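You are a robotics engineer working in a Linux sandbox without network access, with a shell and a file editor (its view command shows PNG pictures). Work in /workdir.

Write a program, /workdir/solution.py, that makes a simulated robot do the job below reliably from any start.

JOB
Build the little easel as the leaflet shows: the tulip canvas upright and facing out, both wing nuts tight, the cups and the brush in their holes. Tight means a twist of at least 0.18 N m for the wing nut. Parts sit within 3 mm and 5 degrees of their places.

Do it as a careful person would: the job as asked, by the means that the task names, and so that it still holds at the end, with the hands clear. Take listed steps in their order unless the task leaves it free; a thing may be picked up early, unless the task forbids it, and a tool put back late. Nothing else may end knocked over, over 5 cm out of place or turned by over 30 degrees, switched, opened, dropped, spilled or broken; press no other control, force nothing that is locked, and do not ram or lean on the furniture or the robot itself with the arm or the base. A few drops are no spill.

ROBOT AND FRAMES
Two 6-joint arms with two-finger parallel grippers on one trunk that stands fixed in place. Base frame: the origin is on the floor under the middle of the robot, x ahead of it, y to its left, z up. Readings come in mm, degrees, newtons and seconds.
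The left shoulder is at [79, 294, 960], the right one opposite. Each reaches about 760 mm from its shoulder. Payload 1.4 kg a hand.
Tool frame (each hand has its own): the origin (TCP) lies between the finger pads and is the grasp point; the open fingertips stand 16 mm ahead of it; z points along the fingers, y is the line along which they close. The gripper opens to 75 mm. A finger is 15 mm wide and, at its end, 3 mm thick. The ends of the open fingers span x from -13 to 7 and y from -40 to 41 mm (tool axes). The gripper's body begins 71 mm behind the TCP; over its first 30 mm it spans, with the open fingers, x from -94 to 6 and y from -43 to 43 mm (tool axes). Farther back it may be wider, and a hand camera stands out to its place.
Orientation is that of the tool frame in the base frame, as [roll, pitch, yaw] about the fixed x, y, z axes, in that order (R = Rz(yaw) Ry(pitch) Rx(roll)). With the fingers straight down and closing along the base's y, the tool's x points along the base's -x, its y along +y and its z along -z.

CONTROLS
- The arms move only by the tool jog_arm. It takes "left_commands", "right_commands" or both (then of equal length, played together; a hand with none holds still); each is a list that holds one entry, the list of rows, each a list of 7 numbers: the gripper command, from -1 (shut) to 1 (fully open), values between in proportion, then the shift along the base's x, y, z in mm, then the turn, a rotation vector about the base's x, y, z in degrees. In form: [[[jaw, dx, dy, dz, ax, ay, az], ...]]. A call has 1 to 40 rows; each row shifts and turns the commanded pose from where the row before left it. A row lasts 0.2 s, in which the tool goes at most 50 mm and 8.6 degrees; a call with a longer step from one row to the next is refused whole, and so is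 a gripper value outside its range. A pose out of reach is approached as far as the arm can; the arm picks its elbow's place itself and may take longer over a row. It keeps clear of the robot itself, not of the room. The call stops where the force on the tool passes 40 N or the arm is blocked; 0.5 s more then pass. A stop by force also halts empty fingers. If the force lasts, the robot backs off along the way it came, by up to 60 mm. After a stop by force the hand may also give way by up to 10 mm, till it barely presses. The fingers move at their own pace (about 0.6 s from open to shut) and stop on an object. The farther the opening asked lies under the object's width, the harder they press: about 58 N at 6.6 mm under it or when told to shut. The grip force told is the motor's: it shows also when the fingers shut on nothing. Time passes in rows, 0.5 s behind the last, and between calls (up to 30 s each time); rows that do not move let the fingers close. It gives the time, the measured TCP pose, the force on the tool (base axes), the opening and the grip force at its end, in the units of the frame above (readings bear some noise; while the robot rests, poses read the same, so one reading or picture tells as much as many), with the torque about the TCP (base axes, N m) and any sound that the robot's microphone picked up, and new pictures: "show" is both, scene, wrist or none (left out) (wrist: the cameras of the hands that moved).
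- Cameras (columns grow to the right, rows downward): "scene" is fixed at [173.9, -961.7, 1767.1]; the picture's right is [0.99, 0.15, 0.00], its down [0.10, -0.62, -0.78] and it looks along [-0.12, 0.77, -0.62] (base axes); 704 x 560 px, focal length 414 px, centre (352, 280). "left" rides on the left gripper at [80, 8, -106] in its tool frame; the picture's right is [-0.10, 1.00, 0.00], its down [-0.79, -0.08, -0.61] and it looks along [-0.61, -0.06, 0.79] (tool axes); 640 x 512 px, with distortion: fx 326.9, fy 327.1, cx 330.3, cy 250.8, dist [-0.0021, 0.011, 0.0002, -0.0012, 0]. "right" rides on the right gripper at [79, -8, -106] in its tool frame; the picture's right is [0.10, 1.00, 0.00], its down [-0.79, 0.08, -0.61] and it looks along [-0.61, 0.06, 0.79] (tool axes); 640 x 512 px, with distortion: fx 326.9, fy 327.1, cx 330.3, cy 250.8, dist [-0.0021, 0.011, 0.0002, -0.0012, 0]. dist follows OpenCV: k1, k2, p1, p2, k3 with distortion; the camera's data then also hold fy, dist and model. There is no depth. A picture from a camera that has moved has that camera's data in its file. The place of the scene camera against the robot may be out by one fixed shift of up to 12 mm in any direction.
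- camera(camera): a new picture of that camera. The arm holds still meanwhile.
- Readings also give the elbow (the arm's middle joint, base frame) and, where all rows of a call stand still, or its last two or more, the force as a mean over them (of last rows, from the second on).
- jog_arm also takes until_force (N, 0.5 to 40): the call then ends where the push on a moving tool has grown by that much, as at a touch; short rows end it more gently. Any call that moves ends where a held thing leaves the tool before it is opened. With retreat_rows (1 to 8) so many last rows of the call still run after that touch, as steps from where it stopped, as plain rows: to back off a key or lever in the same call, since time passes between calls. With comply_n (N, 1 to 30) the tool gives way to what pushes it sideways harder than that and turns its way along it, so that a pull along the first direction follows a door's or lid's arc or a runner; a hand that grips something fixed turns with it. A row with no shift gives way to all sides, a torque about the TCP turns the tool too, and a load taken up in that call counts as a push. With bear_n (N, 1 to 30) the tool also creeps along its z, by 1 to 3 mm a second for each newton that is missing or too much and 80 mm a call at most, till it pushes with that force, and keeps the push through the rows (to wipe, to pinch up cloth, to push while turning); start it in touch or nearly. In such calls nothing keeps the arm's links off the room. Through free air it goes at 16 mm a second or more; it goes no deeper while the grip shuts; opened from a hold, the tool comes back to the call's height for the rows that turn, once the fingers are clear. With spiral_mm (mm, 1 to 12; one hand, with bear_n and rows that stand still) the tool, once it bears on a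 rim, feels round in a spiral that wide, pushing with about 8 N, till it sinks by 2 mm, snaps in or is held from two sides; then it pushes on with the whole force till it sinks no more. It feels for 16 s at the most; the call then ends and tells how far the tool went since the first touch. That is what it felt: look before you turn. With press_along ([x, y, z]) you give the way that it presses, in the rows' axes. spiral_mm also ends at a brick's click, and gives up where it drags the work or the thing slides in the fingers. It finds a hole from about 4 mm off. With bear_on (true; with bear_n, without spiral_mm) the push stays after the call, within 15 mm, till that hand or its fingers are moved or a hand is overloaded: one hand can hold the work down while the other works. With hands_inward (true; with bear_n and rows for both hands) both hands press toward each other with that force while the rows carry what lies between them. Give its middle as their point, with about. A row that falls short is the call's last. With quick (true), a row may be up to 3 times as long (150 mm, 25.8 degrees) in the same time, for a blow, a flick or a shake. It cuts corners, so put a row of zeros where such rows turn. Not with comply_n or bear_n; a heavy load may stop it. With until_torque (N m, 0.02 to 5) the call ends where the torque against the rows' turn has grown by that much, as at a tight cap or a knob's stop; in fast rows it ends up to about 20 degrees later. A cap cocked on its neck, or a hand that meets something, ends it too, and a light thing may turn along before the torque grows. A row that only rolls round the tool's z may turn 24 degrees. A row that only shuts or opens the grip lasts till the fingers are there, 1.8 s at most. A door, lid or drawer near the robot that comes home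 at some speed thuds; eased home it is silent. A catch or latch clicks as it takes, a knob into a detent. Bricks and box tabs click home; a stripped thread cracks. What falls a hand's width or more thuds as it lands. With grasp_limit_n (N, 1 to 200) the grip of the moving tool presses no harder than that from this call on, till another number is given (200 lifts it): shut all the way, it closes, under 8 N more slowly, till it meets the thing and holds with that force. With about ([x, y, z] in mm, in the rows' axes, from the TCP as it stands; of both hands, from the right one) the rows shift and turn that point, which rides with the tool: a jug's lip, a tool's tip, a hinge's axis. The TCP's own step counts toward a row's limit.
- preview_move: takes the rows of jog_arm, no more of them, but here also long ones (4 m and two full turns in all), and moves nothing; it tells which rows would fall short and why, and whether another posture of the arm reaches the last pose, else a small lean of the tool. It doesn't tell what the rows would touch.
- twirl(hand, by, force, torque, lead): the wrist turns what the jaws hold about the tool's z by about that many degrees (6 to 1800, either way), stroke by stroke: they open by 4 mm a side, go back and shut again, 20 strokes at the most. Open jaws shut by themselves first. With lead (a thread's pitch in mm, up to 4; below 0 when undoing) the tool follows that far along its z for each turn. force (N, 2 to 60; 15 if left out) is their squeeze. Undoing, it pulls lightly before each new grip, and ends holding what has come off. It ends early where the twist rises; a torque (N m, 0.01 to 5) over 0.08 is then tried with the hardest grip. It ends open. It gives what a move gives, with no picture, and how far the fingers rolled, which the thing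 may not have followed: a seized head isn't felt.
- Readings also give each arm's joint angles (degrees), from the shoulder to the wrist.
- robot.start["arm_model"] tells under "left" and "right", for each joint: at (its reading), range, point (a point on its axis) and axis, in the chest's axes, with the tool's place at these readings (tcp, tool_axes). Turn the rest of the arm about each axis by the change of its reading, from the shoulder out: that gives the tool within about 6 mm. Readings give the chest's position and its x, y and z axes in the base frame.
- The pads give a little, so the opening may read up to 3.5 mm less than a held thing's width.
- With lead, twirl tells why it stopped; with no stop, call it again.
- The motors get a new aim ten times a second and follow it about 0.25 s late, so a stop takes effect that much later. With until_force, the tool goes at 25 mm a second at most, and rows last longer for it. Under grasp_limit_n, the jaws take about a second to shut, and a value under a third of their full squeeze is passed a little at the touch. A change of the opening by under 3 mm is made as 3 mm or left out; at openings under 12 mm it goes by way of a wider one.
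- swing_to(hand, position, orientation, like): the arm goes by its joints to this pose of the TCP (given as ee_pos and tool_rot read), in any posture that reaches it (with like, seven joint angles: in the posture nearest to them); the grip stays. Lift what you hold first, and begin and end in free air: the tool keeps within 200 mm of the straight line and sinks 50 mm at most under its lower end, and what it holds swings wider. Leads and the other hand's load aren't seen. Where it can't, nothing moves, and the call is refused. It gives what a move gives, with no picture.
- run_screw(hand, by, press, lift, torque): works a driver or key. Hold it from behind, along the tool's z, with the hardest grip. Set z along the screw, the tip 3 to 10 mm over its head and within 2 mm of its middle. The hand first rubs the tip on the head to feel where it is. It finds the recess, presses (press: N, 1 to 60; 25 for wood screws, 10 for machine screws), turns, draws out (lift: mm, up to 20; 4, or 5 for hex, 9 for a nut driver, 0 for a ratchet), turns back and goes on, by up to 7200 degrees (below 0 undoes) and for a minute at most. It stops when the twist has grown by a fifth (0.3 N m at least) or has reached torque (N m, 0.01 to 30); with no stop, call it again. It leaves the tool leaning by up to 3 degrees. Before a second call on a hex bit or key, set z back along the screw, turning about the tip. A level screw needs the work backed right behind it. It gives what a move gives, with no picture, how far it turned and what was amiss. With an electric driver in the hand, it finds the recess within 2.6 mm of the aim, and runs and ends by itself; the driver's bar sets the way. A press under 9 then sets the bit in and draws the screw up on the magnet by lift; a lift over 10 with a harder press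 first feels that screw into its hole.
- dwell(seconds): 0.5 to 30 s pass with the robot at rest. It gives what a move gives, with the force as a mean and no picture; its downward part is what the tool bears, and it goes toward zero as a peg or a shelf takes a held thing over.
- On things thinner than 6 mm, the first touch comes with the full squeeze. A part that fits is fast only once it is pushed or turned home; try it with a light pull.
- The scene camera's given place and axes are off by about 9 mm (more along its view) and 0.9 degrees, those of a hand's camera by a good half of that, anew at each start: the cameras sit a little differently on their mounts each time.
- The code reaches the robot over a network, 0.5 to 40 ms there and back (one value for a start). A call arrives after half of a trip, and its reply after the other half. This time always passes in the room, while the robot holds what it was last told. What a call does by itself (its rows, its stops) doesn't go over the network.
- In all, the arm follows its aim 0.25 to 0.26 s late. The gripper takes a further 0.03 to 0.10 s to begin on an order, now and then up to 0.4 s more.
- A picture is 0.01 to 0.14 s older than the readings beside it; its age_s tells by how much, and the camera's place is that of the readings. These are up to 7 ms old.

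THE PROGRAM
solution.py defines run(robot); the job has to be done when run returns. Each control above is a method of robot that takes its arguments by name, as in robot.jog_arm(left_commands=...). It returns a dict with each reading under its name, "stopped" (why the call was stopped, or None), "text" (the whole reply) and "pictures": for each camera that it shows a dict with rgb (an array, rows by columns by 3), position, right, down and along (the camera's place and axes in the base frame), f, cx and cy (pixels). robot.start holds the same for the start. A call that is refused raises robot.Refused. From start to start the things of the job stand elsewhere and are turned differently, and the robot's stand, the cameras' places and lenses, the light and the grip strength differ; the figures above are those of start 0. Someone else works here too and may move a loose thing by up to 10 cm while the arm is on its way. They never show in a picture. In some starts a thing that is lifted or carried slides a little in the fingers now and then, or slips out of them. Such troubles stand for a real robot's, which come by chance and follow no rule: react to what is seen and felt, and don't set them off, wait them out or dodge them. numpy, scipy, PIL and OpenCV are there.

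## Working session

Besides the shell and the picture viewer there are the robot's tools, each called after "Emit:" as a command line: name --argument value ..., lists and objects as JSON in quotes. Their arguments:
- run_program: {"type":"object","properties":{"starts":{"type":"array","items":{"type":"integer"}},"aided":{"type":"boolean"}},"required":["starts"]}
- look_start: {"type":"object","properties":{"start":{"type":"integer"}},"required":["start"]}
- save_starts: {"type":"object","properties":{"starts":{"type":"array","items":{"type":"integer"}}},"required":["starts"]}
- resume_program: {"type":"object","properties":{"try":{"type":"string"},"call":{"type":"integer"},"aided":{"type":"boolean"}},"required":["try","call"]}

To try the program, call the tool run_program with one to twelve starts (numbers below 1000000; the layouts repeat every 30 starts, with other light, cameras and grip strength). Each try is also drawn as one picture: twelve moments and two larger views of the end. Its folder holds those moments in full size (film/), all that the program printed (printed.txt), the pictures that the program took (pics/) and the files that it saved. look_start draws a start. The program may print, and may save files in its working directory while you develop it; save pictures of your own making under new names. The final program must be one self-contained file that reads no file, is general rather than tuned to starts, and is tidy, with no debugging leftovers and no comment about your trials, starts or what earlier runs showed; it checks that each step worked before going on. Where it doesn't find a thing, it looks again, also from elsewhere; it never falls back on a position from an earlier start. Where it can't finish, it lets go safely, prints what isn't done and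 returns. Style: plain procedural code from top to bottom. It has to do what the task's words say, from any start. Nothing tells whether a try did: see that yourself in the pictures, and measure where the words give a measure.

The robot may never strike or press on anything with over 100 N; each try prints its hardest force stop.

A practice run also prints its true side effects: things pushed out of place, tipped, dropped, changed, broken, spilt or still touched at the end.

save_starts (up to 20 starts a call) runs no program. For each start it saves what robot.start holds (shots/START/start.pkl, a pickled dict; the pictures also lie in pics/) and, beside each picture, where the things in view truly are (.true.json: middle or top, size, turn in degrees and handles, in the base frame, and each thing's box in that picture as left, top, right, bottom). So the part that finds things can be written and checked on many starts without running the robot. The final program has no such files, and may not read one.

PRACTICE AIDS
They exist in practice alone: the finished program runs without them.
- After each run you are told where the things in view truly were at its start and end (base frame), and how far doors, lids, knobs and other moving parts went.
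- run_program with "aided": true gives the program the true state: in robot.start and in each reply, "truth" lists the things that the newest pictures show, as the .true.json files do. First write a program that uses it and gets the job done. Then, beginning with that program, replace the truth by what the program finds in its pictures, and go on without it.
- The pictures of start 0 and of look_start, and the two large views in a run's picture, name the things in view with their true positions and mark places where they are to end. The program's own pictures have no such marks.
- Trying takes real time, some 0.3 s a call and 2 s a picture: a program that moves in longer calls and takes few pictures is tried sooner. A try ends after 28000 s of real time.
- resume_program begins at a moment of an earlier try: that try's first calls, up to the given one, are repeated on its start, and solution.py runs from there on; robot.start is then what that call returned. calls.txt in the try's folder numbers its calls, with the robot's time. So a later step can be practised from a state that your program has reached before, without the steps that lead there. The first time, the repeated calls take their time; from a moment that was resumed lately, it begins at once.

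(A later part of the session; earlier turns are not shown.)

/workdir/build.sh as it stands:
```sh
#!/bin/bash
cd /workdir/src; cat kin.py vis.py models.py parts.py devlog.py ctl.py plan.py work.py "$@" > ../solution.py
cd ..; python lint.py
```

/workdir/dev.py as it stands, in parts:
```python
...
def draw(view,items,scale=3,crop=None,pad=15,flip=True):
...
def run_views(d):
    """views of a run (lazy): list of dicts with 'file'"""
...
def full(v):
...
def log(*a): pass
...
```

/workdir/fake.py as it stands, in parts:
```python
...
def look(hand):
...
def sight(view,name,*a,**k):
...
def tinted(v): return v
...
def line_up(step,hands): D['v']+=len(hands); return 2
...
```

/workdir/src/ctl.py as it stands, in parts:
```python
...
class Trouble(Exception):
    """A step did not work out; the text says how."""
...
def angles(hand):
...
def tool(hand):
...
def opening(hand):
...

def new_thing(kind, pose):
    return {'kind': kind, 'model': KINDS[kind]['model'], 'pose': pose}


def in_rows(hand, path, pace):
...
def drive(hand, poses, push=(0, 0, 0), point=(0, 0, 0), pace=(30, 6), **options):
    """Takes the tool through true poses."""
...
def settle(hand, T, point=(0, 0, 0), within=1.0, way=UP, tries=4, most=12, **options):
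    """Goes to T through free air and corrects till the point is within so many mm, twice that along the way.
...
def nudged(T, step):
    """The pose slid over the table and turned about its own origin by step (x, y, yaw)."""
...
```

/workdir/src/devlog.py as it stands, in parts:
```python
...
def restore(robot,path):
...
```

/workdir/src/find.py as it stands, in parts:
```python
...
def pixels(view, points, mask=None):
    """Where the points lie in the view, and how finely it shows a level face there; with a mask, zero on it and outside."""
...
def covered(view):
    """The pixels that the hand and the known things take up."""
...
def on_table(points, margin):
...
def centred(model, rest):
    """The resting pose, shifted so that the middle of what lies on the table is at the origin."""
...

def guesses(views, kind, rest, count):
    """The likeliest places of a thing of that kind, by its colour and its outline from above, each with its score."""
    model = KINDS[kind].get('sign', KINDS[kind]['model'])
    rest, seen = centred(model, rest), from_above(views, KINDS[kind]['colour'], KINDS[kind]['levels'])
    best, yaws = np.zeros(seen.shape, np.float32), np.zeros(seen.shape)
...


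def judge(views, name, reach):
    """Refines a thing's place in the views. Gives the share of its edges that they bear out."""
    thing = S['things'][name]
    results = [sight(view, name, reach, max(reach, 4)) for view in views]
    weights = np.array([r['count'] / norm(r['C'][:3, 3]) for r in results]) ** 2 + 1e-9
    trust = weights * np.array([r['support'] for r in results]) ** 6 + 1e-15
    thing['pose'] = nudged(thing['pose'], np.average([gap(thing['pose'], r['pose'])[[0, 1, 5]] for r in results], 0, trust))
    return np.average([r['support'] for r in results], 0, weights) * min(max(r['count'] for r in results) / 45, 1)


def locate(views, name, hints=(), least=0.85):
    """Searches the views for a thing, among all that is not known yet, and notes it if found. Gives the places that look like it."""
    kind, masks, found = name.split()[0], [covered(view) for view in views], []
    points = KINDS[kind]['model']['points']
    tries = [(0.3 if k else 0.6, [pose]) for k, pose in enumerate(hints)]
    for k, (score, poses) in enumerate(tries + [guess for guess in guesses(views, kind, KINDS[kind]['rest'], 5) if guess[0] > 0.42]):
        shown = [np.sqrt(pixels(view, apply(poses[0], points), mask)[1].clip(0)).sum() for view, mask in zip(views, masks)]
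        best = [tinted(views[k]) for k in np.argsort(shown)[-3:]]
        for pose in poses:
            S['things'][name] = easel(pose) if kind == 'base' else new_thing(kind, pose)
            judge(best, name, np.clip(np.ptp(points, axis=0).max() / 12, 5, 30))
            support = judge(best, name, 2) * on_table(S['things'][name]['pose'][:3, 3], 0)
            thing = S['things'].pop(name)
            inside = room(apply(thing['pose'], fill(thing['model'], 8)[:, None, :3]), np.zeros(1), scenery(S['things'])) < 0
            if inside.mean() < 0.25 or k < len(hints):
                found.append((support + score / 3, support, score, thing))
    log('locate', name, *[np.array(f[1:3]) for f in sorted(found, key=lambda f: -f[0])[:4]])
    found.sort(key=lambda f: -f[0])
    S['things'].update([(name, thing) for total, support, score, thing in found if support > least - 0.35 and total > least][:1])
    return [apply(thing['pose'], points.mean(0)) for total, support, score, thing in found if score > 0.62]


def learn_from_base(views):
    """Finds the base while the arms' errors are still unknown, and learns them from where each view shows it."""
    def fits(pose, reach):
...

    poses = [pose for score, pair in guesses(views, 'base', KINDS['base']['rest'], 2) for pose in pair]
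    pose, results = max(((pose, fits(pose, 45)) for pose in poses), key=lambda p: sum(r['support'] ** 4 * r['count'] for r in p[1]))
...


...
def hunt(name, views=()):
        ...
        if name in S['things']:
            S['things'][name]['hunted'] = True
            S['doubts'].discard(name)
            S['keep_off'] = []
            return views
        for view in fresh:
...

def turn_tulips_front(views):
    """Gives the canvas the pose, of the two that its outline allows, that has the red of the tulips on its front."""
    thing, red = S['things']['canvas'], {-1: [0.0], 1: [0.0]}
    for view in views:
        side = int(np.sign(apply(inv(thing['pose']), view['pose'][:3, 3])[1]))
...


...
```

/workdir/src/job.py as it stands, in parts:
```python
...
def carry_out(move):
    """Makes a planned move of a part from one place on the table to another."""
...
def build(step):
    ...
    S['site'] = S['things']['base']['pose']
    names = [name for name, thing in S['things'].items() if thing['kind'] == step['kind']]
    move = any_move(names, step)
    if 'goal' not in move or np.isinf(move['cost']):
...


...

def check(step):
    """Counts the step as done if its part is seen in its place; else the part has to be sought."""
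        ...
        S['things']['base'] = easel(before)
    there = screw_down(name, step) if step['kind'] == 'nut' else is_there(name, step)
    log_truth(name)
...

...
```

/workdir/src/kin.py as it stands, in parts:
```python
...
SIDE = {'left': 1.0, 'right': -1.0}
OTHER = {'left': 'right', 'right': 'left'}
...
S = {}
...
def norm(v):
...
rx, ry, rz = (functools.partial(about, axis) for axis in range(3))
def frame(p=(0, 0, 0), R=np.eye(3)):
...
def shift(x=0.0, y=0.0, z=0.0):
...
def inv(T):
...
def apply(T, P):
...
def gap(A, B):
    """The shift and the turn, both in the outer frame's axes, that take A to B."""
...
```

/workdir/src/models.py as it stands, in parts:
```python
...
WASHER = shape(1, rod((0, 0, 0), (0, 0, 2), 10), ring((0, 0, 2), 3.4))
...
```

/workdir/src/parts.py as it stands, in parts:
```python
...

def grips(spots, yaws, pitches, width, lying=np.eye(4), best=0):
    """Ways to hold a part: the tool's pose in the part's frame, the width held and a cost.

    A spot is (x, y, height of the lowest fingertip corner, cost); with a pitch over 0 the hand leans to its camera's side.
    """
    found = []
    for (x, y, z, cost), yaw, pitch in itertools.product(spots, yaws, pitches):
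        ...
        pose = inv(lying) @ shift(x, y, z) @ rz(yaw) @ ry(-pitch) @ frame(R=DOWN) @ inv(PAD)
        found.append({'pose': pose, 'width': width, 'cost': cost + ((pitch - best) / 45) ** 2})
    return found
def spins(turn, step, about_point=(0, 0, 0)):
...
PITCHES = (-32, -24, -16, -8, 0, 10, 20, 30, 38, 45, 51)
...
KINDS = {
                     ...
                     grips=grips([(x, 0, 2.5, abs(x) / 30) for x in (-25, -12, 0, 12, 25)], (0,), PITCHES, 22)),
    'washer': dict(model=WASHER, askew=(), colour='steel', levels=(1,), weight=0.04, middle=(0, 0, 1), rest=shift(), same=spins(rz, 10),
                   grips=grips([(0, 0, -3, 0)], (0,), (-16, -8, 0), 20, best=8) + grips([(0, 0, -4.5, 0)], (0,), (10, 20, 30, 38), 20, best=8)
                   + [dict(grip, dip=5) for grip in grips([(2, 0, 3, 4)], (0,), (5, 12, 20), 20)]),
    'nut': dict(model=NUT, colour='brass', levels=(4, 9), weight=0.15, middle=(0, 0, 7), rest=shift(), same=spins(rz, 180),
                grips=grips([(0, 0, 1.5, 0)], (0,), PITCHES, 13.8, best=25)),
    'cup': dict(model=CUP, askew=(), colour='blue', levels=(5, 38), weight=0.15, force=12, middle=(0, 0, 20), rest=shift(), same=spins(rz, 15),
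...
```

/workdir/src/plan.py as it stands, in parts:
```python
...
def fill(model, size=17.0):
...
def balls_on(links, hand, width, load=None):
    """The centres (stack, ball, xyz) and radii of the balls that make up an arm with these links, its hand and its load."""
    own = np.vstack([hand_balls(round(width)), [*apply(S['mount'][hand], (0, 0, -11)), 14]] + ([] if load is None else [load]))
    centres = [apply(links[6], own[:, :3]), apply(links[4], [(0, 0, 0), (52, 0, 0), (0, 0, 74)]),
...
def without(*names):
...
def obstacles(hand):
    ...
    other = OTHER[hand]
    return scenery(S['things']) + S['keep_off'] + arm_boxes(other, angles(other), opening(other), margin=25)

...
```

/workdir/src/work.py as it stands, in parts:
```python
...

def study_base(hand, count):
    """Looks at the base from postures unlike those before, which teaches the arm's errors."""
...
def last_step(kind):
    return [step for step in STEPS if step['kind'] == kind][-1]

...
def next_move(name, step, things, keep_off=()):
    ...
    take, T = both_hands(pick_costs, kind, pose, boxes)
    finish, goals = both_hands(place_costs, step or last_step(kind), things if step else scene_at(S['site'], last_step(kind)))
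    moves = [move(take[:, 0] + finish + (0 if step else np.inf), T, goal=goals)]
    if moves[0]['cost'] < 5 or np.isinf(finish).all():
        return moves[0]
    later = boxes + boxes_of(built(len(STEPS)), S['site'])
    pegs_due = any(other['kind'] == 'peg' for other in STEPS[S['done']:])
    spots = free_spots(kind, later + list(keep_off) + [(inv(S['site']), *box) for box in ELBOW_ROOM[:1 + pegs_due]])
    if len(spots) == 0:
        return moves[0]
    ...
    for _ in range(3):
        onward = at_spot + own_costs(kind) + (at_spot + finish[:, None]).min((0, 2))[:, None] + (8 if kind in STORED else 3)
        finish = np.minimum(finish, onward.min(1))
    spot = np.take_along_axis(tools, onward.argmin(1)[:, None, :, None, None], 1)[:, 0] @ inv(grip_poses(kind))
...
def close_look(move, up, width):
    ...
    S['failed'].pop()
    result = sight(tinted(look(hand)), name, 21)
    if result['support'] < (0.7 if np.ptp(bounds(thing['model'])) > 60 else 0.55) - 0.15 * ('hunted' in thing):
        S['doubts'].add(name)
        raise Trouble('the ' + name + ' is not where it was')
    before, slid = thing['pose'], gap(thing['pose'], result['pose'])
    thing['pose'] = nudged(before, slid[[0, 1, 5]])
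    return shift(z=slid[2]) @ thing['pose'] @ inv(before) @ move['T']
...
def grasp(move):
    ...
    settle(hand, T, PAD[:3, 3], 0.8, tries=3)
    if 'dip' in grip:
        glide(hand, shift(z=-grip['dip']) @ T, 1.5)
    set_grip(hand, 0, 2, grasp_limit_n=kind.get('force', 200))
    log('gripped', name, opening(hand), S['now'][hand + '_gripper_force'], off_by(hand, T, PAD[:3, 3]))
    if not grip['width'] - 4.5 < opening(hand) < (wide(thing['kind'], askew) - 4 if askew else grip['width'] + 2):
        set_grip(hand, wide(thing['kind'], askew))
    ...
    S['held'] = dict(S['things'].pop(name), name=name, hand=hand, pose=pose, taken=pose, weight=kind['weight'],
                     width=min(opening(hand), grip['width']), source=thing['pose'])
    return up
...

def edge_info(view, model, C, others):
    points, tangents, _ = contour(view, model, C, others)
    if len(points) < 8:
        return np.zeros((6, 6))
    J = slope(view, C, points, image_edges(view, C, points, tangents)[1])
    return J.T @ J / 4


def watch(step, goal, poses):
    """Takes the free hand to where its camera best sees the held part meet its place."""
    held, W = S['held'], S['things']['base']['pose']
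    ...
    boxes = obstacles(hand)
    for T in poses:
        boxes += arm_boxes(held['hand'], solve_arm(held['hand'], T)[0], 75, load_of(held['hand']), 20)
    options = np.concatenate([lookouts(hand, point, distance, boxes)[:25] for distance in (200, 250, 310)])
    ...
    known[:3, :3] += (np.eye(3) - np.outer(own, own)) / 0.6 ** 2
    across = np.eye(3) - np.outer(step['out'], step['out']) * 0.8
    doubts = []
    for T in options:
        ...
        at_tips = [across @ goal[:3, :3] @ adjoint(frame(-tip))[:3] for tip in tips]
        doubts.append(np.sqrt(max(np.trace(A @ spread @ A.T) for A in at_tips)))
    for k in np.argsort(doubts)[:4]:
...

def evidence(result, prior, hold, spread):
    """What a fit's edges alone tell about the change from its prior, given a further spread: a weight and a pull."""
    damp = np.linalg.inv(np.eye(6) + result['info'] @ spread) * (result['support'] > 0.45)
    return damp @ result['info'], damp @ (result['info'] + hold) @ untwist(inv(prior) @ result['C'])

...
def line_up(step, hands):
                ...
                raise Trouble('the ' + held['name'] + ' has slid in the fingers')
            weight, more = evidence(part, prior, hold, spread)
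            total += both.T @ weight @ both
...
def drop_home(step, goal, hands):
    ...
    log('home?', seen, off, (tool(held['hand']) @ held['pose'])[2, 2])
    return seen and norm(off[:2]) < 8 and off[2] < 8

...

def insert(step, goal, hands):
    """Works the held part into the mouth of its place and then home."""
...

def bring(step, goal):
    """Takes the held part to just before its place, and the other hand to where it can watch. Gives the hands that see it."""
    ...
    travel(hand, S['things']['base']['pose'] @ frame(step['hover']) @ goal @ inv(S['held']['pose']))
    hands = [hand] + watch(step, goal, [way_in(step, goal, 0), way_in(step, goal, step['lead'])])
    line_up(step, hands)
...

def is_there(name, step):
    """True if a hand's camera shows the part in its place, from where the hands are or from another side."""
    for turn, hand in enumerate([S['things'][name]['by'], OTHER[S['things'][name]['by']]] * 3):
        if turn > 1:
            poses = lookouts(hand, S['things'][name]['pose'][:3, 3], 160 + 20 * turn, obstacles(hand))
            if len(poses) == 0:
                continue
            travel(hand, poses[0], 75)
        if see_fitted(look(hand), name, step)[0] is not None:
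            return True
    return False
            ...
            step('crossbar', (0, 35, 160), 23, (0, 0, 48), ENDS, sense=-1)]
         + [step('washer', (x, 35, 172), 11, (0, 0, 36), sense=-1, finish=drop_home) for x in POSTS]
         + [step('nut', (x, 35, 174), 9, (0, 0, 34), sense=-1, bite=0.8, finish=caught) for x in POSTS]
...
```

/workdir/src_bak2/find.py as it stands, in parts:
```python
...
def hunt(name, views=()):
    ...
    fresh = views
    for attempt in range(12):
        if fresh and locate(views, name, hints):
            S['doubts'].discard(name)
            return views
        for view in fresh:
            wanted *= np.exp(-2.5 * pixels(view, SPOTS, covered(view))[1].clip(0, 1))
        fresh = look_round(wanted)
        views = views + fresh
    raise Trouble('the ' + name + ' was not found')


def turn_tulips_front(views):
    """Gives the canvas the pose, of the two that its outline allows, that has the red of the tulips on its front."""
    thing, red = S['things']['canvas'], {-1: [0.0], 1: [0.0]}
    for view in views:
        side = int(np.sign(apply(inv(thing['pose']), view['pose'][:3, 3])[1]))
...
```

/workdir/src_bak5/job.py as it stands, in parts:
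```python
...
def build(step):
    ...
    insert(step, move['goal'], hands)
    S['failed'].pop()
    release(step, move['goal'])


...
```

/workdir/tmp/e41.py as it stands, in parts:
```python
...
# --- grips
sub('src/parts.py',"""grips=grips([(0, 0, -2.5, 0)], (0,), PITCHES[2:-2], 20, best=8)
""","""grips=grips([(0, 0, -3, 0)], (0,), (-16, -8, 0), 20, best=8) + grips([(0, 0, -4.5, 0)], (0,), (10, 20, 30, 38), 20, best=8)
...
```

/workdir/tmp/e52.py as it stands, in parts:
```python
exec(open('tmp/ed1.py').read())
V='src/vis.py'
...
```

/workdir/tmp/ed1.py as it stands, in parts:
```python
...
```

View /workdir/tmp/a.png

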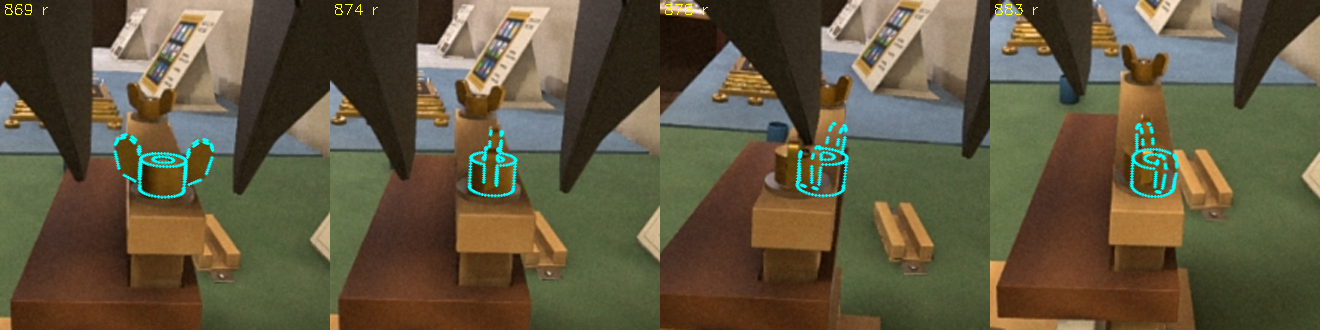

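```bash
cd /workdir; cp -r src src_bak6; cat > tmp/e46.py <<'E'
exec(open('tmp/ed1.py').read())
A='src/parts.py'
# robot body check with the nominal camera
sub(P,"[*apply(S['mount'][hand], (0, 0, -11)), 14]]","[87, 9 * SIDE[hand], -115, 18]]")
sub(P,"arm_boxes(other, angles(other), opening(other), margin=25)","arm_boxes(other, angles(other), opening(other), load_of(other), 25)")
# grips
sub(A,"""    'washer': dict(model=WASHER, askew=(), colour='steel', levels=(1,), weight=0.04, middle=(0, 0, 1), rest=shift(), same=spins(rz, 10),
                   grips=grips([(0, 0, -3, 0)], (0,), (-16, -8, 0), 20, best=8) + grips([(0, 0, -4.5, 0)], (0,), (10, 20, 30, 38), 20, best=8)
                   + [dict(grip, dip=5) for grip in grips([(2, 0, 3, 4)], (0,), (5, 12, 20), 20)]),""",
"""    'washer': dict(model=WASHER, askew=(), colour='steel', levels=(1,), weight=0.04, force=20, middle=(0, 0, 1), rest=shift(),
                   same=spins(rz, 10), grips=grips([(0, 0, -3, 0)], (0,), (-16, -8, 0), 20, best=8, dip=1.5)
                   + grips([(1, 0, -4.5, 0)], (0,), (10, 20, 30, 38), 20, best=8, dip=1.5) + grips([(2, 0, 3, 4)], (0,), (5, 12, 20), 20, dip=5)),""")
sub(A,"grips=grips([(0, 0, 1.5, 0)], (0,), PITCHES, 13.8, best=25)),","grips=grips([(0, 0, 1.5, 0)], (0,), PITCHES[:6], 13.8, best=25) + grips([(1.2, 0, 1.5, 0)], (0,), PITCHES[6:], 13.8, best=25)),")
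sub(A,"lying=np.eye(4), best=0):","lying=np.eye(4), best=0, dip=0):")
sub(A,"""the width held and a cost.

    A spot is (x, y, height of the lowest fingertip corner, cost); with a pitch over 0 the hand leans to its camera's side.
""","""the width held and a cost.

    A spot is (x, y, height of the lowest fingertip corner, cost); with a pitch over 0 the hand leans to its camera's side.
    Before they shut, the fingers go down by a further dip, where they may touch what the part lies on.
""")
sub(A,"'width': width, 'cost'","'width': width, 'dip': dip, 'cost'")
sub(W,"    if 'dip' in grip:\n","    if grip['dip']:\n")
# base grip tolerance
sub(W,"""    if not grip['width'] - 4.5 < opening(hand) < (wide(thing['kind'], askew) - 4 if askew else grip['width'] + 2):""",
"""    if not grip['width'] - 4.5 < opening(hand) < (wide(thing['kind'], askew) - 4 if askew else grip['width'] + 2 + 3 * (name == 'base')):""")
sub(W,"width=min(opening(hand), grip['width']), source","width=min(opening(hand), grip['width'] - 2), source")
# hidden parts
sub(W,"""def study_base(hand, count):""",'''def look_at(hand, name, distance):
    """A view of the thing from about that distance, from where most of it is in sight."""
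    thing = S['things'][name]
    poses = lookouts(hand, thing['pose'][:3, 3], distance, obstacles(hand))[:8]
    views = [dict(S['blank'][hand], pose=T @ S['mount'][hand]) for T in poses]
    shown = [len(contour(view, thing['model'], inv(view['pose']) @ thing['pose'], in_front(view, name))[0]) for view in views]
    if shown:
        travel(hand, poses[np.argmax(shown)], 75)
    return look(hand)


def study_base(hand, count):''')
sub(W,"""    S['failed'].pop()
    result = sight(tinted(look(hand)), name, 21)
""","""    result = sight(tinted(look(hand)), name, 21)
    if result['count'] < 25:
        result = sight(tinted(look_at(hand, name, 170)), name, 21)
        travel(hand, frame(up) @ move['T'], width)
""")
sub(W,"""        raise Trouble('the ' + name + ' is not where it was')
    before, slid""","""        raise Trouble('the ' + name + ' is not where it was')
    S['failed'].pop()
    before, slid""")
cut(W,"def is_there(name, step):","PINCH = ",'''def is_there(name, step):
    """True if a hand's camera shows the part in its place, from where the hands are or from another side."""
    hands = [S['things'][name]['by'], OTHER[S['things'][name]['by']]] * 3
    for turn in range(step['kind'] == 'canvas', 6):
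        if see_fitted(look(hands[turn]) if turn < 2 else look_at(hands[turn], name, 160 + 20 * turn), name, step)[0] is not None:
            return True
    return False


''')
# watcher
sub(W,"""def edge_info(view, model, C, others):
""",'''def edge_info(view, model, C, others):
    """What the model's edges would tell about its pose in the view; a sliver of it counts for little."""
''')
sub(W,"    return J.T @ J / 4\n","    return J.T @ J / 4 * min(len(points) / 50, 1) ** 8\n")
sub(W,'''def watch(step, goal, poses):
    """Takes the free hand to where its camera best sees the held part meet its place."""''','''def watch(step, goal):
    """Takes the free hand to a new place from which its camera best sees the held part meet its place."""''')
sub(W,"    for T in poses:\n        boxes += arm_boxes","    for T in (way_in(step, goal, 0), way_in(step, goal, step['lead'])):\n        boxes += arm_boxes")
sub(W,"    across = np.eye(3) - np.outer(step['out'], step['out']) * 0.8\n","    across = np.diag([1, 0.1, 0.1] if step['kind'] == 'canvas' else 1 - 0.8 * np.abs(step['out']))\n")
sub(W,"doubts.append(np.sqrt(max(np.trace(A @ spread @ A.T) for A in at_tips)))","doubts.append(np.sqrt(max(np.trace(A @ spread @ A.T) for A in at_tips)) + 0.5 * np.exp(-norm(gap(tool(hand), T)[:3]) / 70))")
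sub(W,"watch(step, goal, [way_in(step, goal, 0), way_in(step, goal, step['lead'])])","watch(step, goal)")
sub(W,"* (result['support'] > 0.45)\n","* (result['support'] > 0.45 and result['count'] > least)\n")
sub(W,"def evidence(result, prior, hold, spread):","def evidence(result, prior, hold, spread, least=0):")
sub(W,"evidence(part, prior, hold, spread)","evidence(part, prior, hold, spread, 27)")
sub(W,"return seen and norm(off[:2]) < 8 and off[2] < 8","return seen and norm(off[:2]) < 8 and off[2] < 8.8")
sub(W,"sense=-1, finish=drop_home","sense=-1, bite=2.8, finish=drop_home")
cut(W,"    for attempt in range(12):\n        settle(hand, way_in(step, goal, lead + 6)","def bring(",'''    for attempt in range(12):
        settle(hand, way_in(step, goal, lead + 6), apply(held['pose'], np.mean(step['tips'], 0)), 1.5, out, 2)
        if attempt % 4 == 3:
            hands[1:] = watch(step, goal) or hands[1:]
        line_up(step, hands)
        if height_of(step, goal) > lead - step['bite']:
            enter(step, goal, step['leans'][order[attempt % len(order)]])
        log('entered?', attempt, height_of(step, goal) - lead)
        if height_of(step, goal) < lead - step['bite'] and step['finish'](step, goal, hands):
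            return
        drive(hand, [tool(hand)] * 2)
    raise Trouble('the ' + held['name'] + ' did not go in')


''')
sub(W,"def insert(step, goal, hands):",'''def enter(step, goal, signs):
    """Leans the held part into the mouth of its place, and follows it a little if it gives way."""
    hand, (poses, forces, points) = S['held']['hand'], leaning(step, goal, signs)
    settle(hand, poses[0], points[0], 1.0, S['things']['base']['pose'][:3, :3] @ step['out'], 3)
    if not drive(hand, poses[1:], forces[1:], points[1:]):
        raise Trouble('the ' + hand + ' arm was stopped at the easel')
    for _ in range(2):
        if 1 < step['lead'] - height_of(step, goal) < step['bite']:
            log('probe', height_of(step, goal) - step['lead'])
            drive(hand, [way_in(step, goal, height_of(step, goal) - 1.5)] * 2, forces[-1], points[-1])


def insert(step, goal, hands):''')
# pinch blockers
sub(J,"def check(step):",'''def in_the_way(name, step):
    """The part that leaves the hands no room to press the peg home, or None."""
    near = [None] + [other for distance, other in neighbours([S['things'][name]['pose'][:3, 3]], name)]
    return next((other for k, other in enumerate(near) if np.isfinite(both_hands(pinch_costs, step, without(*near[:k + 1]))[0].min())), None)


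def check(step):''')
sub(J,"""    there = screw_down(""","""    blocker = step['kind'] == 'peg' and in_the_way(name, step)
    if blocker:
        return carry_out(any_move([blocker], None))
    there = screw_down(""")
# canvas orientation
sub(F,"""            S['things'][name]['hunted'] = True
""","""            S['things'][name]['hunted'] = True
            if name == 'canvas':
                turn_tulips_front(views, lost['pose'][:3, 1])
""")
sub(F,'''def turn_tulips_front(views):
    """Gives the canvas the pose, of the two that its outline allows, that has the red of the tulips on its front."""
    thing, red = S['things']['canvas'], {-1: [0.0], 1: [0.0]}
''','''def turn_tulips_front(views, back=np.zeros(3)):
    """Gives the canvas the pose, of the two that its outline allows, that has the red of the tulips on its front.

    The way that its back faced before, if known, counts as well.
    """
    thing = S['things']['canvas']
    red = {-1: [0.05 * thing['pose'][:3, 1] @ back], 1: [0.0]}
''')
E
python tmp/e46.py && ./build.sh find.py job.py; sed -n 1,64p dev.py
```

```text
import sys,os,glob
os.chdir('/workdir')
for f in ('kin','vis','models','parts','ctl','plan','find'):
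    if os.path.exists(f'src/{f}.py'): exec(compile(open(f'src/{f}.py').read(),f'src/{f}.py','exec'))
from tools_m import *
np.set_printoptions(precision=2,suppress=True,linewidth=180)
def campose(p): return frame(p['position'],Rotation.from_matrix(np.array([p['right'],p['down'],p['along']]).T).as_matrix())
def draw(view,items,scale=3,crop=None,pad=15,flip=True):
    im=view['rgb'][:,:,::-1].astype(np.uint8); uvs=[]
    for model,C,*o in items:
        pts,_,_=contour(view,model,C,*o); uvs.append(project(view,apply(C,pts)))
    if crop is None:
        a=np.vstack(uvs); crop=(max(0,int(a[:,0].min()-pad)),max(0,int(a[:,1].min()-pad)),int(a[:,0].max()+pad),int(a[:,1].max()+pad))
    im=im[crop[1]:crop[3],crop[0]:crop[2]]
    if scale>50: scale=scale/max(im.shape[:2])
    im=cv2.resize(im,None,fx=scale,fy=scale,interpolation=cv2.INTER_CUBIC)
    for k,uv in enumerate(uvs):
        for u,v in (uv-crop[:2]+0.5)*scale-0.5: cv2.circle(im,(int(u*8),int(v*8)),8,((255,255,0),(255,0,255),(0,255,0),(0,0,255))[k%4],-1,cv2.LINE_AA,3)
    return np.ascontiguousarray(im[::-1,::-1]) if flip else im
def rectify(view,C,x0,x1,y0,y1,z,s=6,grid=10):
    g=np.stack(np.meshgrid(x0+(np.arange((x1-x0)*s))/s,y1-np.arange((y1-y0)*s)/s,[z]),-1)[:,:,0]
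    im=sample(view['rgb'],project(view,apply(C,g)))[:,:,::-1].astype(np.uint8).copy(); ov=im.copy()
    for x in range(int(np.ceil(x0/grid))*grid,x1,grid):
        cv2.line(ov,((x-x0)*s,0),((x-x0)*s,9999),(255,255,255),1); cv2.putText(im,str(x),((x-x0)*s+1,10),0,0.35,(255,255,0),1)
    for y in range(int(np.ceil(y0/grid))*grid,y1,grid):
        cv2.line(ov,(0,(y1-y)*s),(9999,(y1-y)*s),(255,255,255),1); cv2.putText(im,str(y),(0,(y1-y)*s-1),0,0.35,(255,255,0),1)
    return cv2.addWeighted(im,0.75,ov,0.25,0)
import json
def run_views(d):
    """views of a run (lazy): list of dicts with 'file'"""
    vs=loadall(d+'/views.pk'); fs=[f for f in sorted(glob.glob(d+'/pics/*.png'),key=lambda f:int(os.path.basename(f).split('_')[0])) if not os.path.basename(f).startswith('000_') and ('left.png' in f or 'right.png' in f)]
    if len(fs)!=len(vs): print("count mismatch",len(fs),len(vs)); fs=fs[-len(vs):]
    for v,f in zip(vs,fs): v['file']=f
    return vs
def full(v):
    w=make_view({'rgb':cv2.imread(v['file'])[:,:,::-1],'f':v['fx'],'fy':v['fy'],'cx':v['cx'],'cy':v['cy'],'dist':v['dist']}); w.update(v)
    w['blocked']=cover(w,gripper(round(v['opening'])),inv(v['mount']),3); return w
def rd(r,h): return frame(r[h+'_ee_pos'],Rotation.from_euler('xyz',r[h+'_tool_rot'],degrees=True).as_matrix())
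def log(*a): pass
def truth_pose(t):
    c=np.array(t['centre'],float); n=t['name']; T=shift(*c)@rz(t['yaw'])
    return T
def calibrated(d,verbose=False):
    """survey views of a run, calibrated against the base (found by truth)"""
    vs=[full(v) for v in run_views(d)]
    S.clear(); S.update(sights=[],errors={h:ARM_USUAL.copy() for h in SIDE},mount={})
    for v in vs: S['mount'][v['hand']]=v['mount']
    tr={}
    for v in vs:
        for t in v['truth'] or []: tr[(t['name'],tuple(t['centre']))]=t
    b=[t for t in tr.values() if t['name']=='easel base'][0]
    S['marks']=[truth_pose(b)@shift(z=13)]
    vs=[v for v in vs if v['opening']>70]
    for rnd in range(2):
        S['sights']=[]
        for v in vs:
            v['pose']=camera_pose(v['hand'],v['q']); C=inv(v['pose'])@S['marks'][0]
            if rnd==0: C=best_shift(v,BASE,C,45)
            r=fit(v,BASE,C,[30,30,30,8,8,8],widths=(8,6,4,2.5,1.5,1,.8))
            if verbose: print(v['n'],r['count'],round(r['support'],2))
            if r['support']>.75 and r['count']>100: note_sight(v,r,0)
        calibrate()
    for v in vs: v['pose']=camera_pose(v['hand'],v['q'])
    return vs,list(tr.values())
```

```bash
cd /workdir; export OMP_NUM_THREADS=1; python -c "
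from dev import *
for d,n in (('040_start0',130),('045_start120',306),('045_start120',954),('045_start129',195),('045_start147',697)):
    cs=[c for c in loadall('runs/'+d+'/calls.pk') if n-4<=c['n']<=n]
    print(d)
    for c in cs: h=c['hand']; r=c['now']; print('  ',c['n'],c['rows'],r[h+'_ee_pos'],r[h+'_opening'],c['aims'][0][:3,3].round(0),c['aims'][-1][:3,3].round(0),(r['stopped'] or '')[:50], [l for l in r['text'].split('\n') if 'sound' in l or 'thud' in l])
"
```

```text
040_start0
   126 1 [405.2, 281.5, 763.4] 31.3 [405. 282. 764.] [405. 282. 763.]  []
   127 1 [406.2, 281.3, 759.1] 31.3 [405. 282. 763.] [405. 282. 757.]  []
   128 1 [405.8, 282.7, 757.9] 31.3 [405. 282. 757.] [404. 283. 757.]  []
   129 2 [405.7, 282.3, 757.5] 15.2 [404. 283. 757.] [404. 283. 757.]  []
   130 6 [403.8, 281.7, 798.4] 7.8 [404. 283. 757.] [405. 283. 802.]  []
045_start120
   302 1 [369.3, -497.7, 763.3] 66.9 [ 368. -498.  766.] [ 368. -498.  760.]  []
   303 2 [369.0, -498.1, 762.8] 50.4 [ 368. -498.  760.] [ 368. -498.  760.]  []
   304 6 [369.1, -496.7, 804.3] 50.4 [ 368. -498.  760.] [ 371. -497.  811.]  []
   305 36 [378.6, -504.6, 865.1] 0.0 [ 371. -497.  811.] [ 463.  -71. 1005.] stopped in row 4 (right hand): the held thing left []
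045_start120
   950 1 [615.0, 42.2, 789.0] 48.6 [614.  41. 793.] [614.  41. 787.]  []
   951 2 [616.1, 41.8, 788.3] 32.1 [614.  41. 787.] [614.  41. 787.]  []
   952 6 [612.3, 42.4, 825.8] 32.1 [614.  41. 787.] [615.  41. 833.]  []
   953 40 [590.0, -19.9, 943.4] 7.5 [615.  41. 833.] [ 328.  -64. 1244.] stopped in row 8 (left hand): the held thing left  []
045_start129
   191 1 [488.1, 229.6, 766.9] 71.9 [489. 229. 764.] [489. 228. 763.]  []
   192 1 [488.9, 229.6, 760.0] 71.9 [489. 228. 763.] [489. 228. 757.]  []
   193 2 [489.0, 229.2, 760.3] 55.5 [489. 228. 757.] [489. 228. 757.]  []
   194 6 [489.3, 229.9, 802.1] 5.8 [489. 228. 757.] [490. 228. 804.] stopped in row 6 (left hand): the held thing left  []
045_start147
   693 1 [276.4, -49.8, 756.1] 36.1 [276. -47. 759.] [276. -46. 752.]  []
   694 4 [276.1, -50.1, 755.9] 36.1 [276. -46. 752.] [276. -46. 747.]  []
   695 2 [275.3, -52.0, 755.5] 17.1 [276. -46. 747.] [276. -46. 747.]  []
   696 6 [274.7, -49.1, 790.9] 0.0 [276. -46. 747.] [276. -47. 792.] stopped in row 6 (left hand): the held thing left  []
```

```bash
cd /workdir; cat > tmp/e47.py <<'E'
exec(open('tmp/ed1.py').read())
A='src/parts.py'
open(A,'a').write("""KINDS['tipped cup'] = dict(KINDS['cup'], askew=(8, 16, 25), levels=(10, 22), rest=shift(z=16.5) @ ry(90),
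                           grips=grips([(26, 0, 7, 0)], (0, 180), PITCHES + (42, 48), 33, shift(z=16.5) @ ry(90)))
""")
sub(C,"""def new_thing(kind, pose):
""","""def new_thing(kind, pose):
    if 'cup' in kind:
        kind = 'cup' if pose[2, 2] > 0.9 else 'tipped cup'
""")
sub(W,"if step['kind'] == kind][-1]","if step['kind'] in kind][-1]")
sub(W,"""    finish, goals = both_hands(place_costs, step or last_step(kind), things if step else scene_at(S['site'], last_step(kind)))
    moves = [move(take[:, 0] + finish + (0 if step else np.inf), T, goal=goals)]
    if moves[0]['cost'] < 5 or np.isinf(finish).all():
        return moves[0]
""","""    finish, goals, tipped = take[:, 0] + np.inf, T[:, 0], kind == 'tipped cup'
    if not tipped:
        finish, goals = both_hands(place_costs, step or last_step(kind), things if step else scene_at(S['site'], last_step(kind)))
    moves = [move(take[:, 0] + finish + (0 if step else np.inf), T, goal=goals)]
    if moves[0]['cost'] < 5 or np.isinf(finish).all() and not tipped:
        return moves[0]
""")
sub(W,"""    spots = free_spots(kind, later + list(keep_off) + [(inv(S['site']), *box) for box in ELBOW_ROOM[:1 + pegs_due]])
""","""    taken = later + list(keep_off) + [(inv(S['site']), *box) for box in ELBOW_ROOM[:1 + pegs_due]]
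    spots = np.concatenate([free_spots(way, taken) for way in [kind, 'cup'][:1 + tipped]])
""")
sub(W,"""        onward = at_spot + own_costs(kind) + (at_spot + finish[:, None]).min((0, 2))[:, None] + (8 if kind in STORED else 3)
""","""        to_go = np.where(tipped & (spots[:, 2, 2] > 0.9), 0, (at_spot + finish[:, None]).min((0, 2)))
        onward = at_spot + own_costs(kind) + to_go[:, None] + (8 if kind in STORED else 3)
""")
sub(J,"if thing['kind'] == step['kind']]\n    move = any_move","if step['kind'] in thing['kind']]\n    move = any_move")
sub(F,"def guesses(views, kind, rest, count):","def guesses(views, kind, count):")
sub(F,"rest, seen = centred(model, rest),","rest, seen = centred(model, KINDS[kind]['rest']),")
sub(F,"guesses(views, 'base', KINDS['base']['rest'], 2)","guesses(views, 'base', 2)")
cut(F,"def judge(","def learn_from_base",'''def judge(views, name, reach):
    """Refines a thing's place in the views. Gives the share of its edges that they bear out, and how many points show."""
    thing = S['things'][name]
    results = [sight(view, name, reach, max(reach, 4)) for view in views]
    weights = np.array([r['count'] / norm(r['C'][:3, 3]) for r in results]) ** 2 + 1e-9
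    trust = weights * np.array([r['support'] for r in results]) ** 6 + 1e-15
    thing['pose'] = nudged(thing['pose'], np.average([gap(thing['pose'], r['pose'])[[0, 1, 5]] for r in results], 0, trust))
    support, count = np.average([(r['support'], r['count']) for r in results], 0, weights)
    return support * min(max(r['count'] for r in results) / 45, 1) * on_table(thing['pose'][:3, 3], 0), count


def locate(views, name, hints=(), least=0.85):
    """Searches the views for a thing, among all that is not known yet, and notes it if found. Gives the places that look like it."""
    kind, masks, found = name.split()[0], [covered(view) for view in views], []
    points, ways = KINDS[kind]['model']['points'], [kind] + ['tipped cup'] * (kind == 'cup' and len(hints) > 0)
    tries = [(0.3 if k else 0.6, [pose]) for k, pose in enumerate(hints) if 'tipped cup' not in ways or pose[2, 2] > 0.9]
    for k, (score, poses) in enumerate(tries + [guess for way in ways for guess in guesses(views, way, 5) if guess[0] > 0.42]):
        shown = [np.sqrt(pixels(view, apply(poses[0], points), mask)[1].clip(0)).sum() for view, mask in zip(views, masks)]
        best, options = [tinted(views[k]) for k in np.argsort(shown)[-3:]], []
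        for pose in poses:
            S['things'][name] = easel(pose) if kind == 'base' else new_thing(kind, pose)
            judge(best, name, np.clip(np.ptp(points, axis=0).max() / 12, 5, 30))
            options.append((*judge(best, name, 2), S['things'].pop(name)))
        support, count, thing = max(options, key=lambda option: option[0] + np.log(option[1] + 1) / 4 * (kind == 'cup'))
        inside = room(apply(thing['pose'], fill(thing['model'], 8)[:, None, :3]), np.zeros(1), scenery(S['things'])) < 0
        if inside.mean() < 0.25 or k < len(tries):
            found.append((support + score / 3, support, score, thing))
    log('locate', name, *[np.array(f[1:3]) for f in sorted(found, key=lambda f: -f[0])[:4]])
    found.sort(key=lambda f: -f[0])
    S['things'].update([(name, thing) for total, support, score, thing in found if support > least - 0.35 and total > least][:1])
    return [apply(thing['pose'], points.mean(0)) for total, support, score, thing in found if score > 0.62]


''')
E
python tmp/e47.py && ./build.sh find.py job.py dev3.py; ls runs/045_start120/state_9* | tr '\n' ' '; grep -n "judge(" src/*.py tmp/g1.py | grep -v "^src/find"; cat sim.py | head -60
```

```text
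TWICE run
runs/045_start120/state_943.pk runs/045_start120/state_954.pk runs/045_start120/state_955.pk runs/045_start120/state_97.pk runs/045_start120/state_99.pk runs/045_start120/state_994.pk runs/045_start120/state_995.pk # offline planning test: python sim.py 0,1,2 [v]
exec(open('/workdir/fake.py').read())
def layout(k):
    now={'time':0}
    for h in SIDE:
        P=posture(h,250,480,1000,30,10); now.update({h+'_ee_pos':P[:3,3],h+'_tool_rot':Rotation.from_matrix(P[:3,:3]).as_euler('xyz',degrees=True),h+'_opening':75,h+'_gripper_force':0})
    begin(Fake(now)); S['things'],S['table']=pickle.load(open(f'layouts/{k}.pk','rb'))
    v=pickle.load(open('tmp/cal_35.pk','rb'))[2][-1]
    for h in SIDE: S['blank'][h]=dict({k:v[k] for k in ('fx','fy','cx','cy','dist')},hand=h); S['blank'][h]['blocked']=np.zeros((512,640),np.uint8); S['blank'][h]['blocked']=cover(S['blank'][h],gripper(75),inv(S['mount'][h]),3)
def follow_base(*a): return True
def is_there(*a): return True
def see_fitted(view,name,step):
    t=S['things'][name]; t['looks']=t.get('looks',0)+1
    return frame(step['out']*(14 if t['looks']==1 else 0))@step['goal'],S['things']['base']['pose']
def study_base(*a): pass
def screw_down(name,step):
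    c=both_hands(wrench_costs,step,without(name))[0]; OUT.append('wrench%.0f/%.0f'%tuple(c)); assert np.isfinite(c.min()); return True
def hunt(name): S['doubts'].discard(name)
def insert(step,goal,hands): settle(hands[0],way_in(step,goal,step['lead'])); glide(hands[0],way_in(step,goal,{'washer':3,'peg':14}.get(step['kind'],0)))
def watch(*a): return []
OUT=[]
def log(*a):
    if VERB[0] and a[0] not in('  settle','gripped','lifted'): print(round(time.time()-t0),*[round(float(x),2) if isinstance(x,(float,np.floating)) else x for x in a],flush=True)
    if a[0]=='=== MOVE': OUT.append('mv(%s %s %.0f%s)'%(a[1],a[2][0],a[3],' a%d'%a[4] if a[4] else ' DRAG%s'%a[5][:2].round() if a[5] is not None and len(a[5])==3 else ''))
    if a[0]=='=== FIT': OUT.append('%s%s%.0f'%(a[1][:3],a[2][0].upper(),a[3]))
    if a[0]=='TROUBLE':
        OUT.append('[%s]'%a[1])
        if sum(o[0]=='[' for o in OUT)>2: raise a[1]
    if a[0]=='pinch': OUT.append('pinch%.0f/%.0f'%tuple(a[1]))
    if a[0]=='slid': OUT.append('slide')
def plot(extra=()):
    im=np.full((400,700,3),255,np.uint8)
    def px(P): return np.int32(np.c_[350-P[:,1]/2,440-P[:,0]/2])
    for n,t in list(S['things'].items())+list(extra):
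        for b in t['model']['solids'][:(1 if n=='leaflet' else 99)]: cv2.polylines(im,[cv2.convexHull(px(apply(t['pose'],b['corners'])))],True,(0,0,0) if n else (0,0,255),1)
        if n=='base':
            for c,a,r in BASE['rings']: cv2.circle(im,tuple(px(apply(t['pose'],[c]))[0].tolist()),int(r/2),(255,0,0),1)
        cv2.putText(im,n,tuple(px(t['pose'][None,:3,3])[0].tolist()),0,.35,(0,120,0))
    cv2.rectangle(im,(350-218,440-82),(350+218,400),(128,128,128),-1)
    for x in range(200,801,100): cv2.putText(im,str(x),(0,440-x//2),0,.3,(0,0,0))
    for y in range(-600,601,100): cv2.putText(im,str(y),(340-y//2,10),0,.3,(0,0,0))
    return im
if __name__=='__main__':
  VERB[0]=len(sys.argv)>2
  for k in map(int,sys.argv[1].split(',')):
    layout(k); t0=time.time(); OUT.clear()
    try:
        while S['done']<len(STEPS):
            if any(t["kind"]==STEPS[S['done']]['kind'] for t in S['things'].values()): finish_step()
            else: S['done']+=1; S['things']['base']=easel(S['things']['base']['pose']); OUT.append('-')
    except Trouble as e: pickle.dump({k:v for k,v in S.items() if k!='robot'},open(f'tmp/fail{k}.pk','wb')); OUT.append('FAILED %s'%e)
    print(k,'site' in S and (S['site'][:2,3].round(),round(float(yaw_of(S['site'])))),' '.join(OUT),'%.0fs'%(time.time()-t0),flush=True)
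```

```bash
cd /workdir; export OMP_NUM_THREADS=1; ./build.sh find.py job.py; cat > tmp/c1.py <<'E'
import sys; sys.path.insert(0,'/workdir')
import dev, solution as s, numpy as np, time
from dev import run_views, full, loadall
d='runs/045_start120'
s.restore(None,d+'/state_955.pk'); S=s.S
s.log_fit=lambda *a:None
s.log=lambda *a: print(*a) if a[0]=='locate' else None
vs=[full(v) for v in run_views(d) if 955<v['n']<994]
for v in vs[:3]: print([(t['name'],t['centre'],t['yaw'],t['tilt']) for t in v['truth'] if 'cup' in t['name']])
lost=S['things'].pop('cup 2')
for k in range(len(vs)):
    t0=time.time(); s.locate([vs[k]],'cup 2',[lost['pose']])
    t=S['things'].pop('cup 2',None)
    if t: print(vs[k]['n'],t['kind'],s.apply(t['pose'],(0,0,21)).round(0),t['pose'][:3,2].round(2),round(time.time()-t0,1)); keep=t; kv=vs[k]
import pickle; pickle.dump(keep,open('tmp/tipped.pk','wb'))
dev.cv2.imwrite('tmp/a.png',dev.draw(kv,[(s.CUP,s.inv(kv['pose'])@keep['pose'])],400,pad=40))
E
python tmp/c1.py
```

```text
[('dipper cup', [614.0, 72.0, 757.0], -179.0, 90), ('dipper cup', [301.0, -260.0, 761.0], 176.0, 0)]
[('dipper cup', [614.0, 72.0, 757.0], -179.0, 90), ('dipper cup', [301.0, -260.0, 761.0], 176.0, 0)]
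[('dipper cup', [614.0, 72.0, 757.0], -179.0, 90), ('dipper cup', [301.0, -260.0, 761.0], 176.0, 0)]
locate cup 2 [0.85 1.58] [0.86 0.68] [0.85 0.67] [0.23 1.06]
958 tipped cup [614.  71. 756.] [ 0.01 -1.    0.  ] 1.3
locate cup 2 [0.93 1.62] [0.55 0.64] [0.27 1.06] [0.23 0.6 ]
960 tipped cup [616.  74. 756.] [-0.02  1.    0.  ] 1.1
locate cup 2 [0.94 1.38] [0.38 1.32] [0.32 0.84] [0.35 0.63]
962 tipped cup [616.  71. 756.] [-0.01 -1.    0.  ] 1.1
locate cup 2 [0.67 0.46] [0.22 0.42] [0.2  0.42] [0.07 0.6 ]
locate cup 2 [0.84 1.36] [0.91 0.92] [0.39 0.47] [0.29 0.62]
966 tipped cup [616.  74. 756.] [-0.03  1.    0.  ] 1.2
locate cup 2 [0.29 0.51] [0.28 0.47] [0.  0.6] [0.04 0.47]
locate cup 2 [0.97 1.63] [0.97 0.67] [0.27 1.09] [0.25 0.6 ]
972 tipped cup [615.  72. 756.] [-0.01  1.    0.  ] 1.2
locate cup 2 [0.2  0.62] [0.17 0.47] [0.16 0.43] [0.05 0.49]
locate cup 2 [0.14 0.51] [0.11 0.49] [0.1 0.5] [0.09 0.51]
locate cup 2 [0.37 0.43] [0.19 0.48] [0.16 0.44] [0.  0.6]
locate cup 2 [0.9  0.95] [0.38 0.6 ] [0.25 0.43] [0.25 0.42]
982 tipped cup [612.  62. 756.] [-0. -1.  0.] 1.3
locate cup 2 [0.82 1.25] [0.83 1.06] [0.85 0.56] [0.36 1.33]
984 tipped cup [614.  73. 756.] [ 0.03 -1.    0.  ] 1.1
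locate cup 2 [0.17 0.43] [0.  0.6] [0.   0.47] [0.   0.43]
locate cup 2 [0.83 1.35] [0.83 0.97] [0.31 1.12] [0.31 0.5 ]
989 tipped cup [613.  73. 756.] [-0.02  1.    0.  ] 1.1
locate cup 2 [0.05 0.51] [0.  0.6] [0.01 0.46] [0.   0.45]
```

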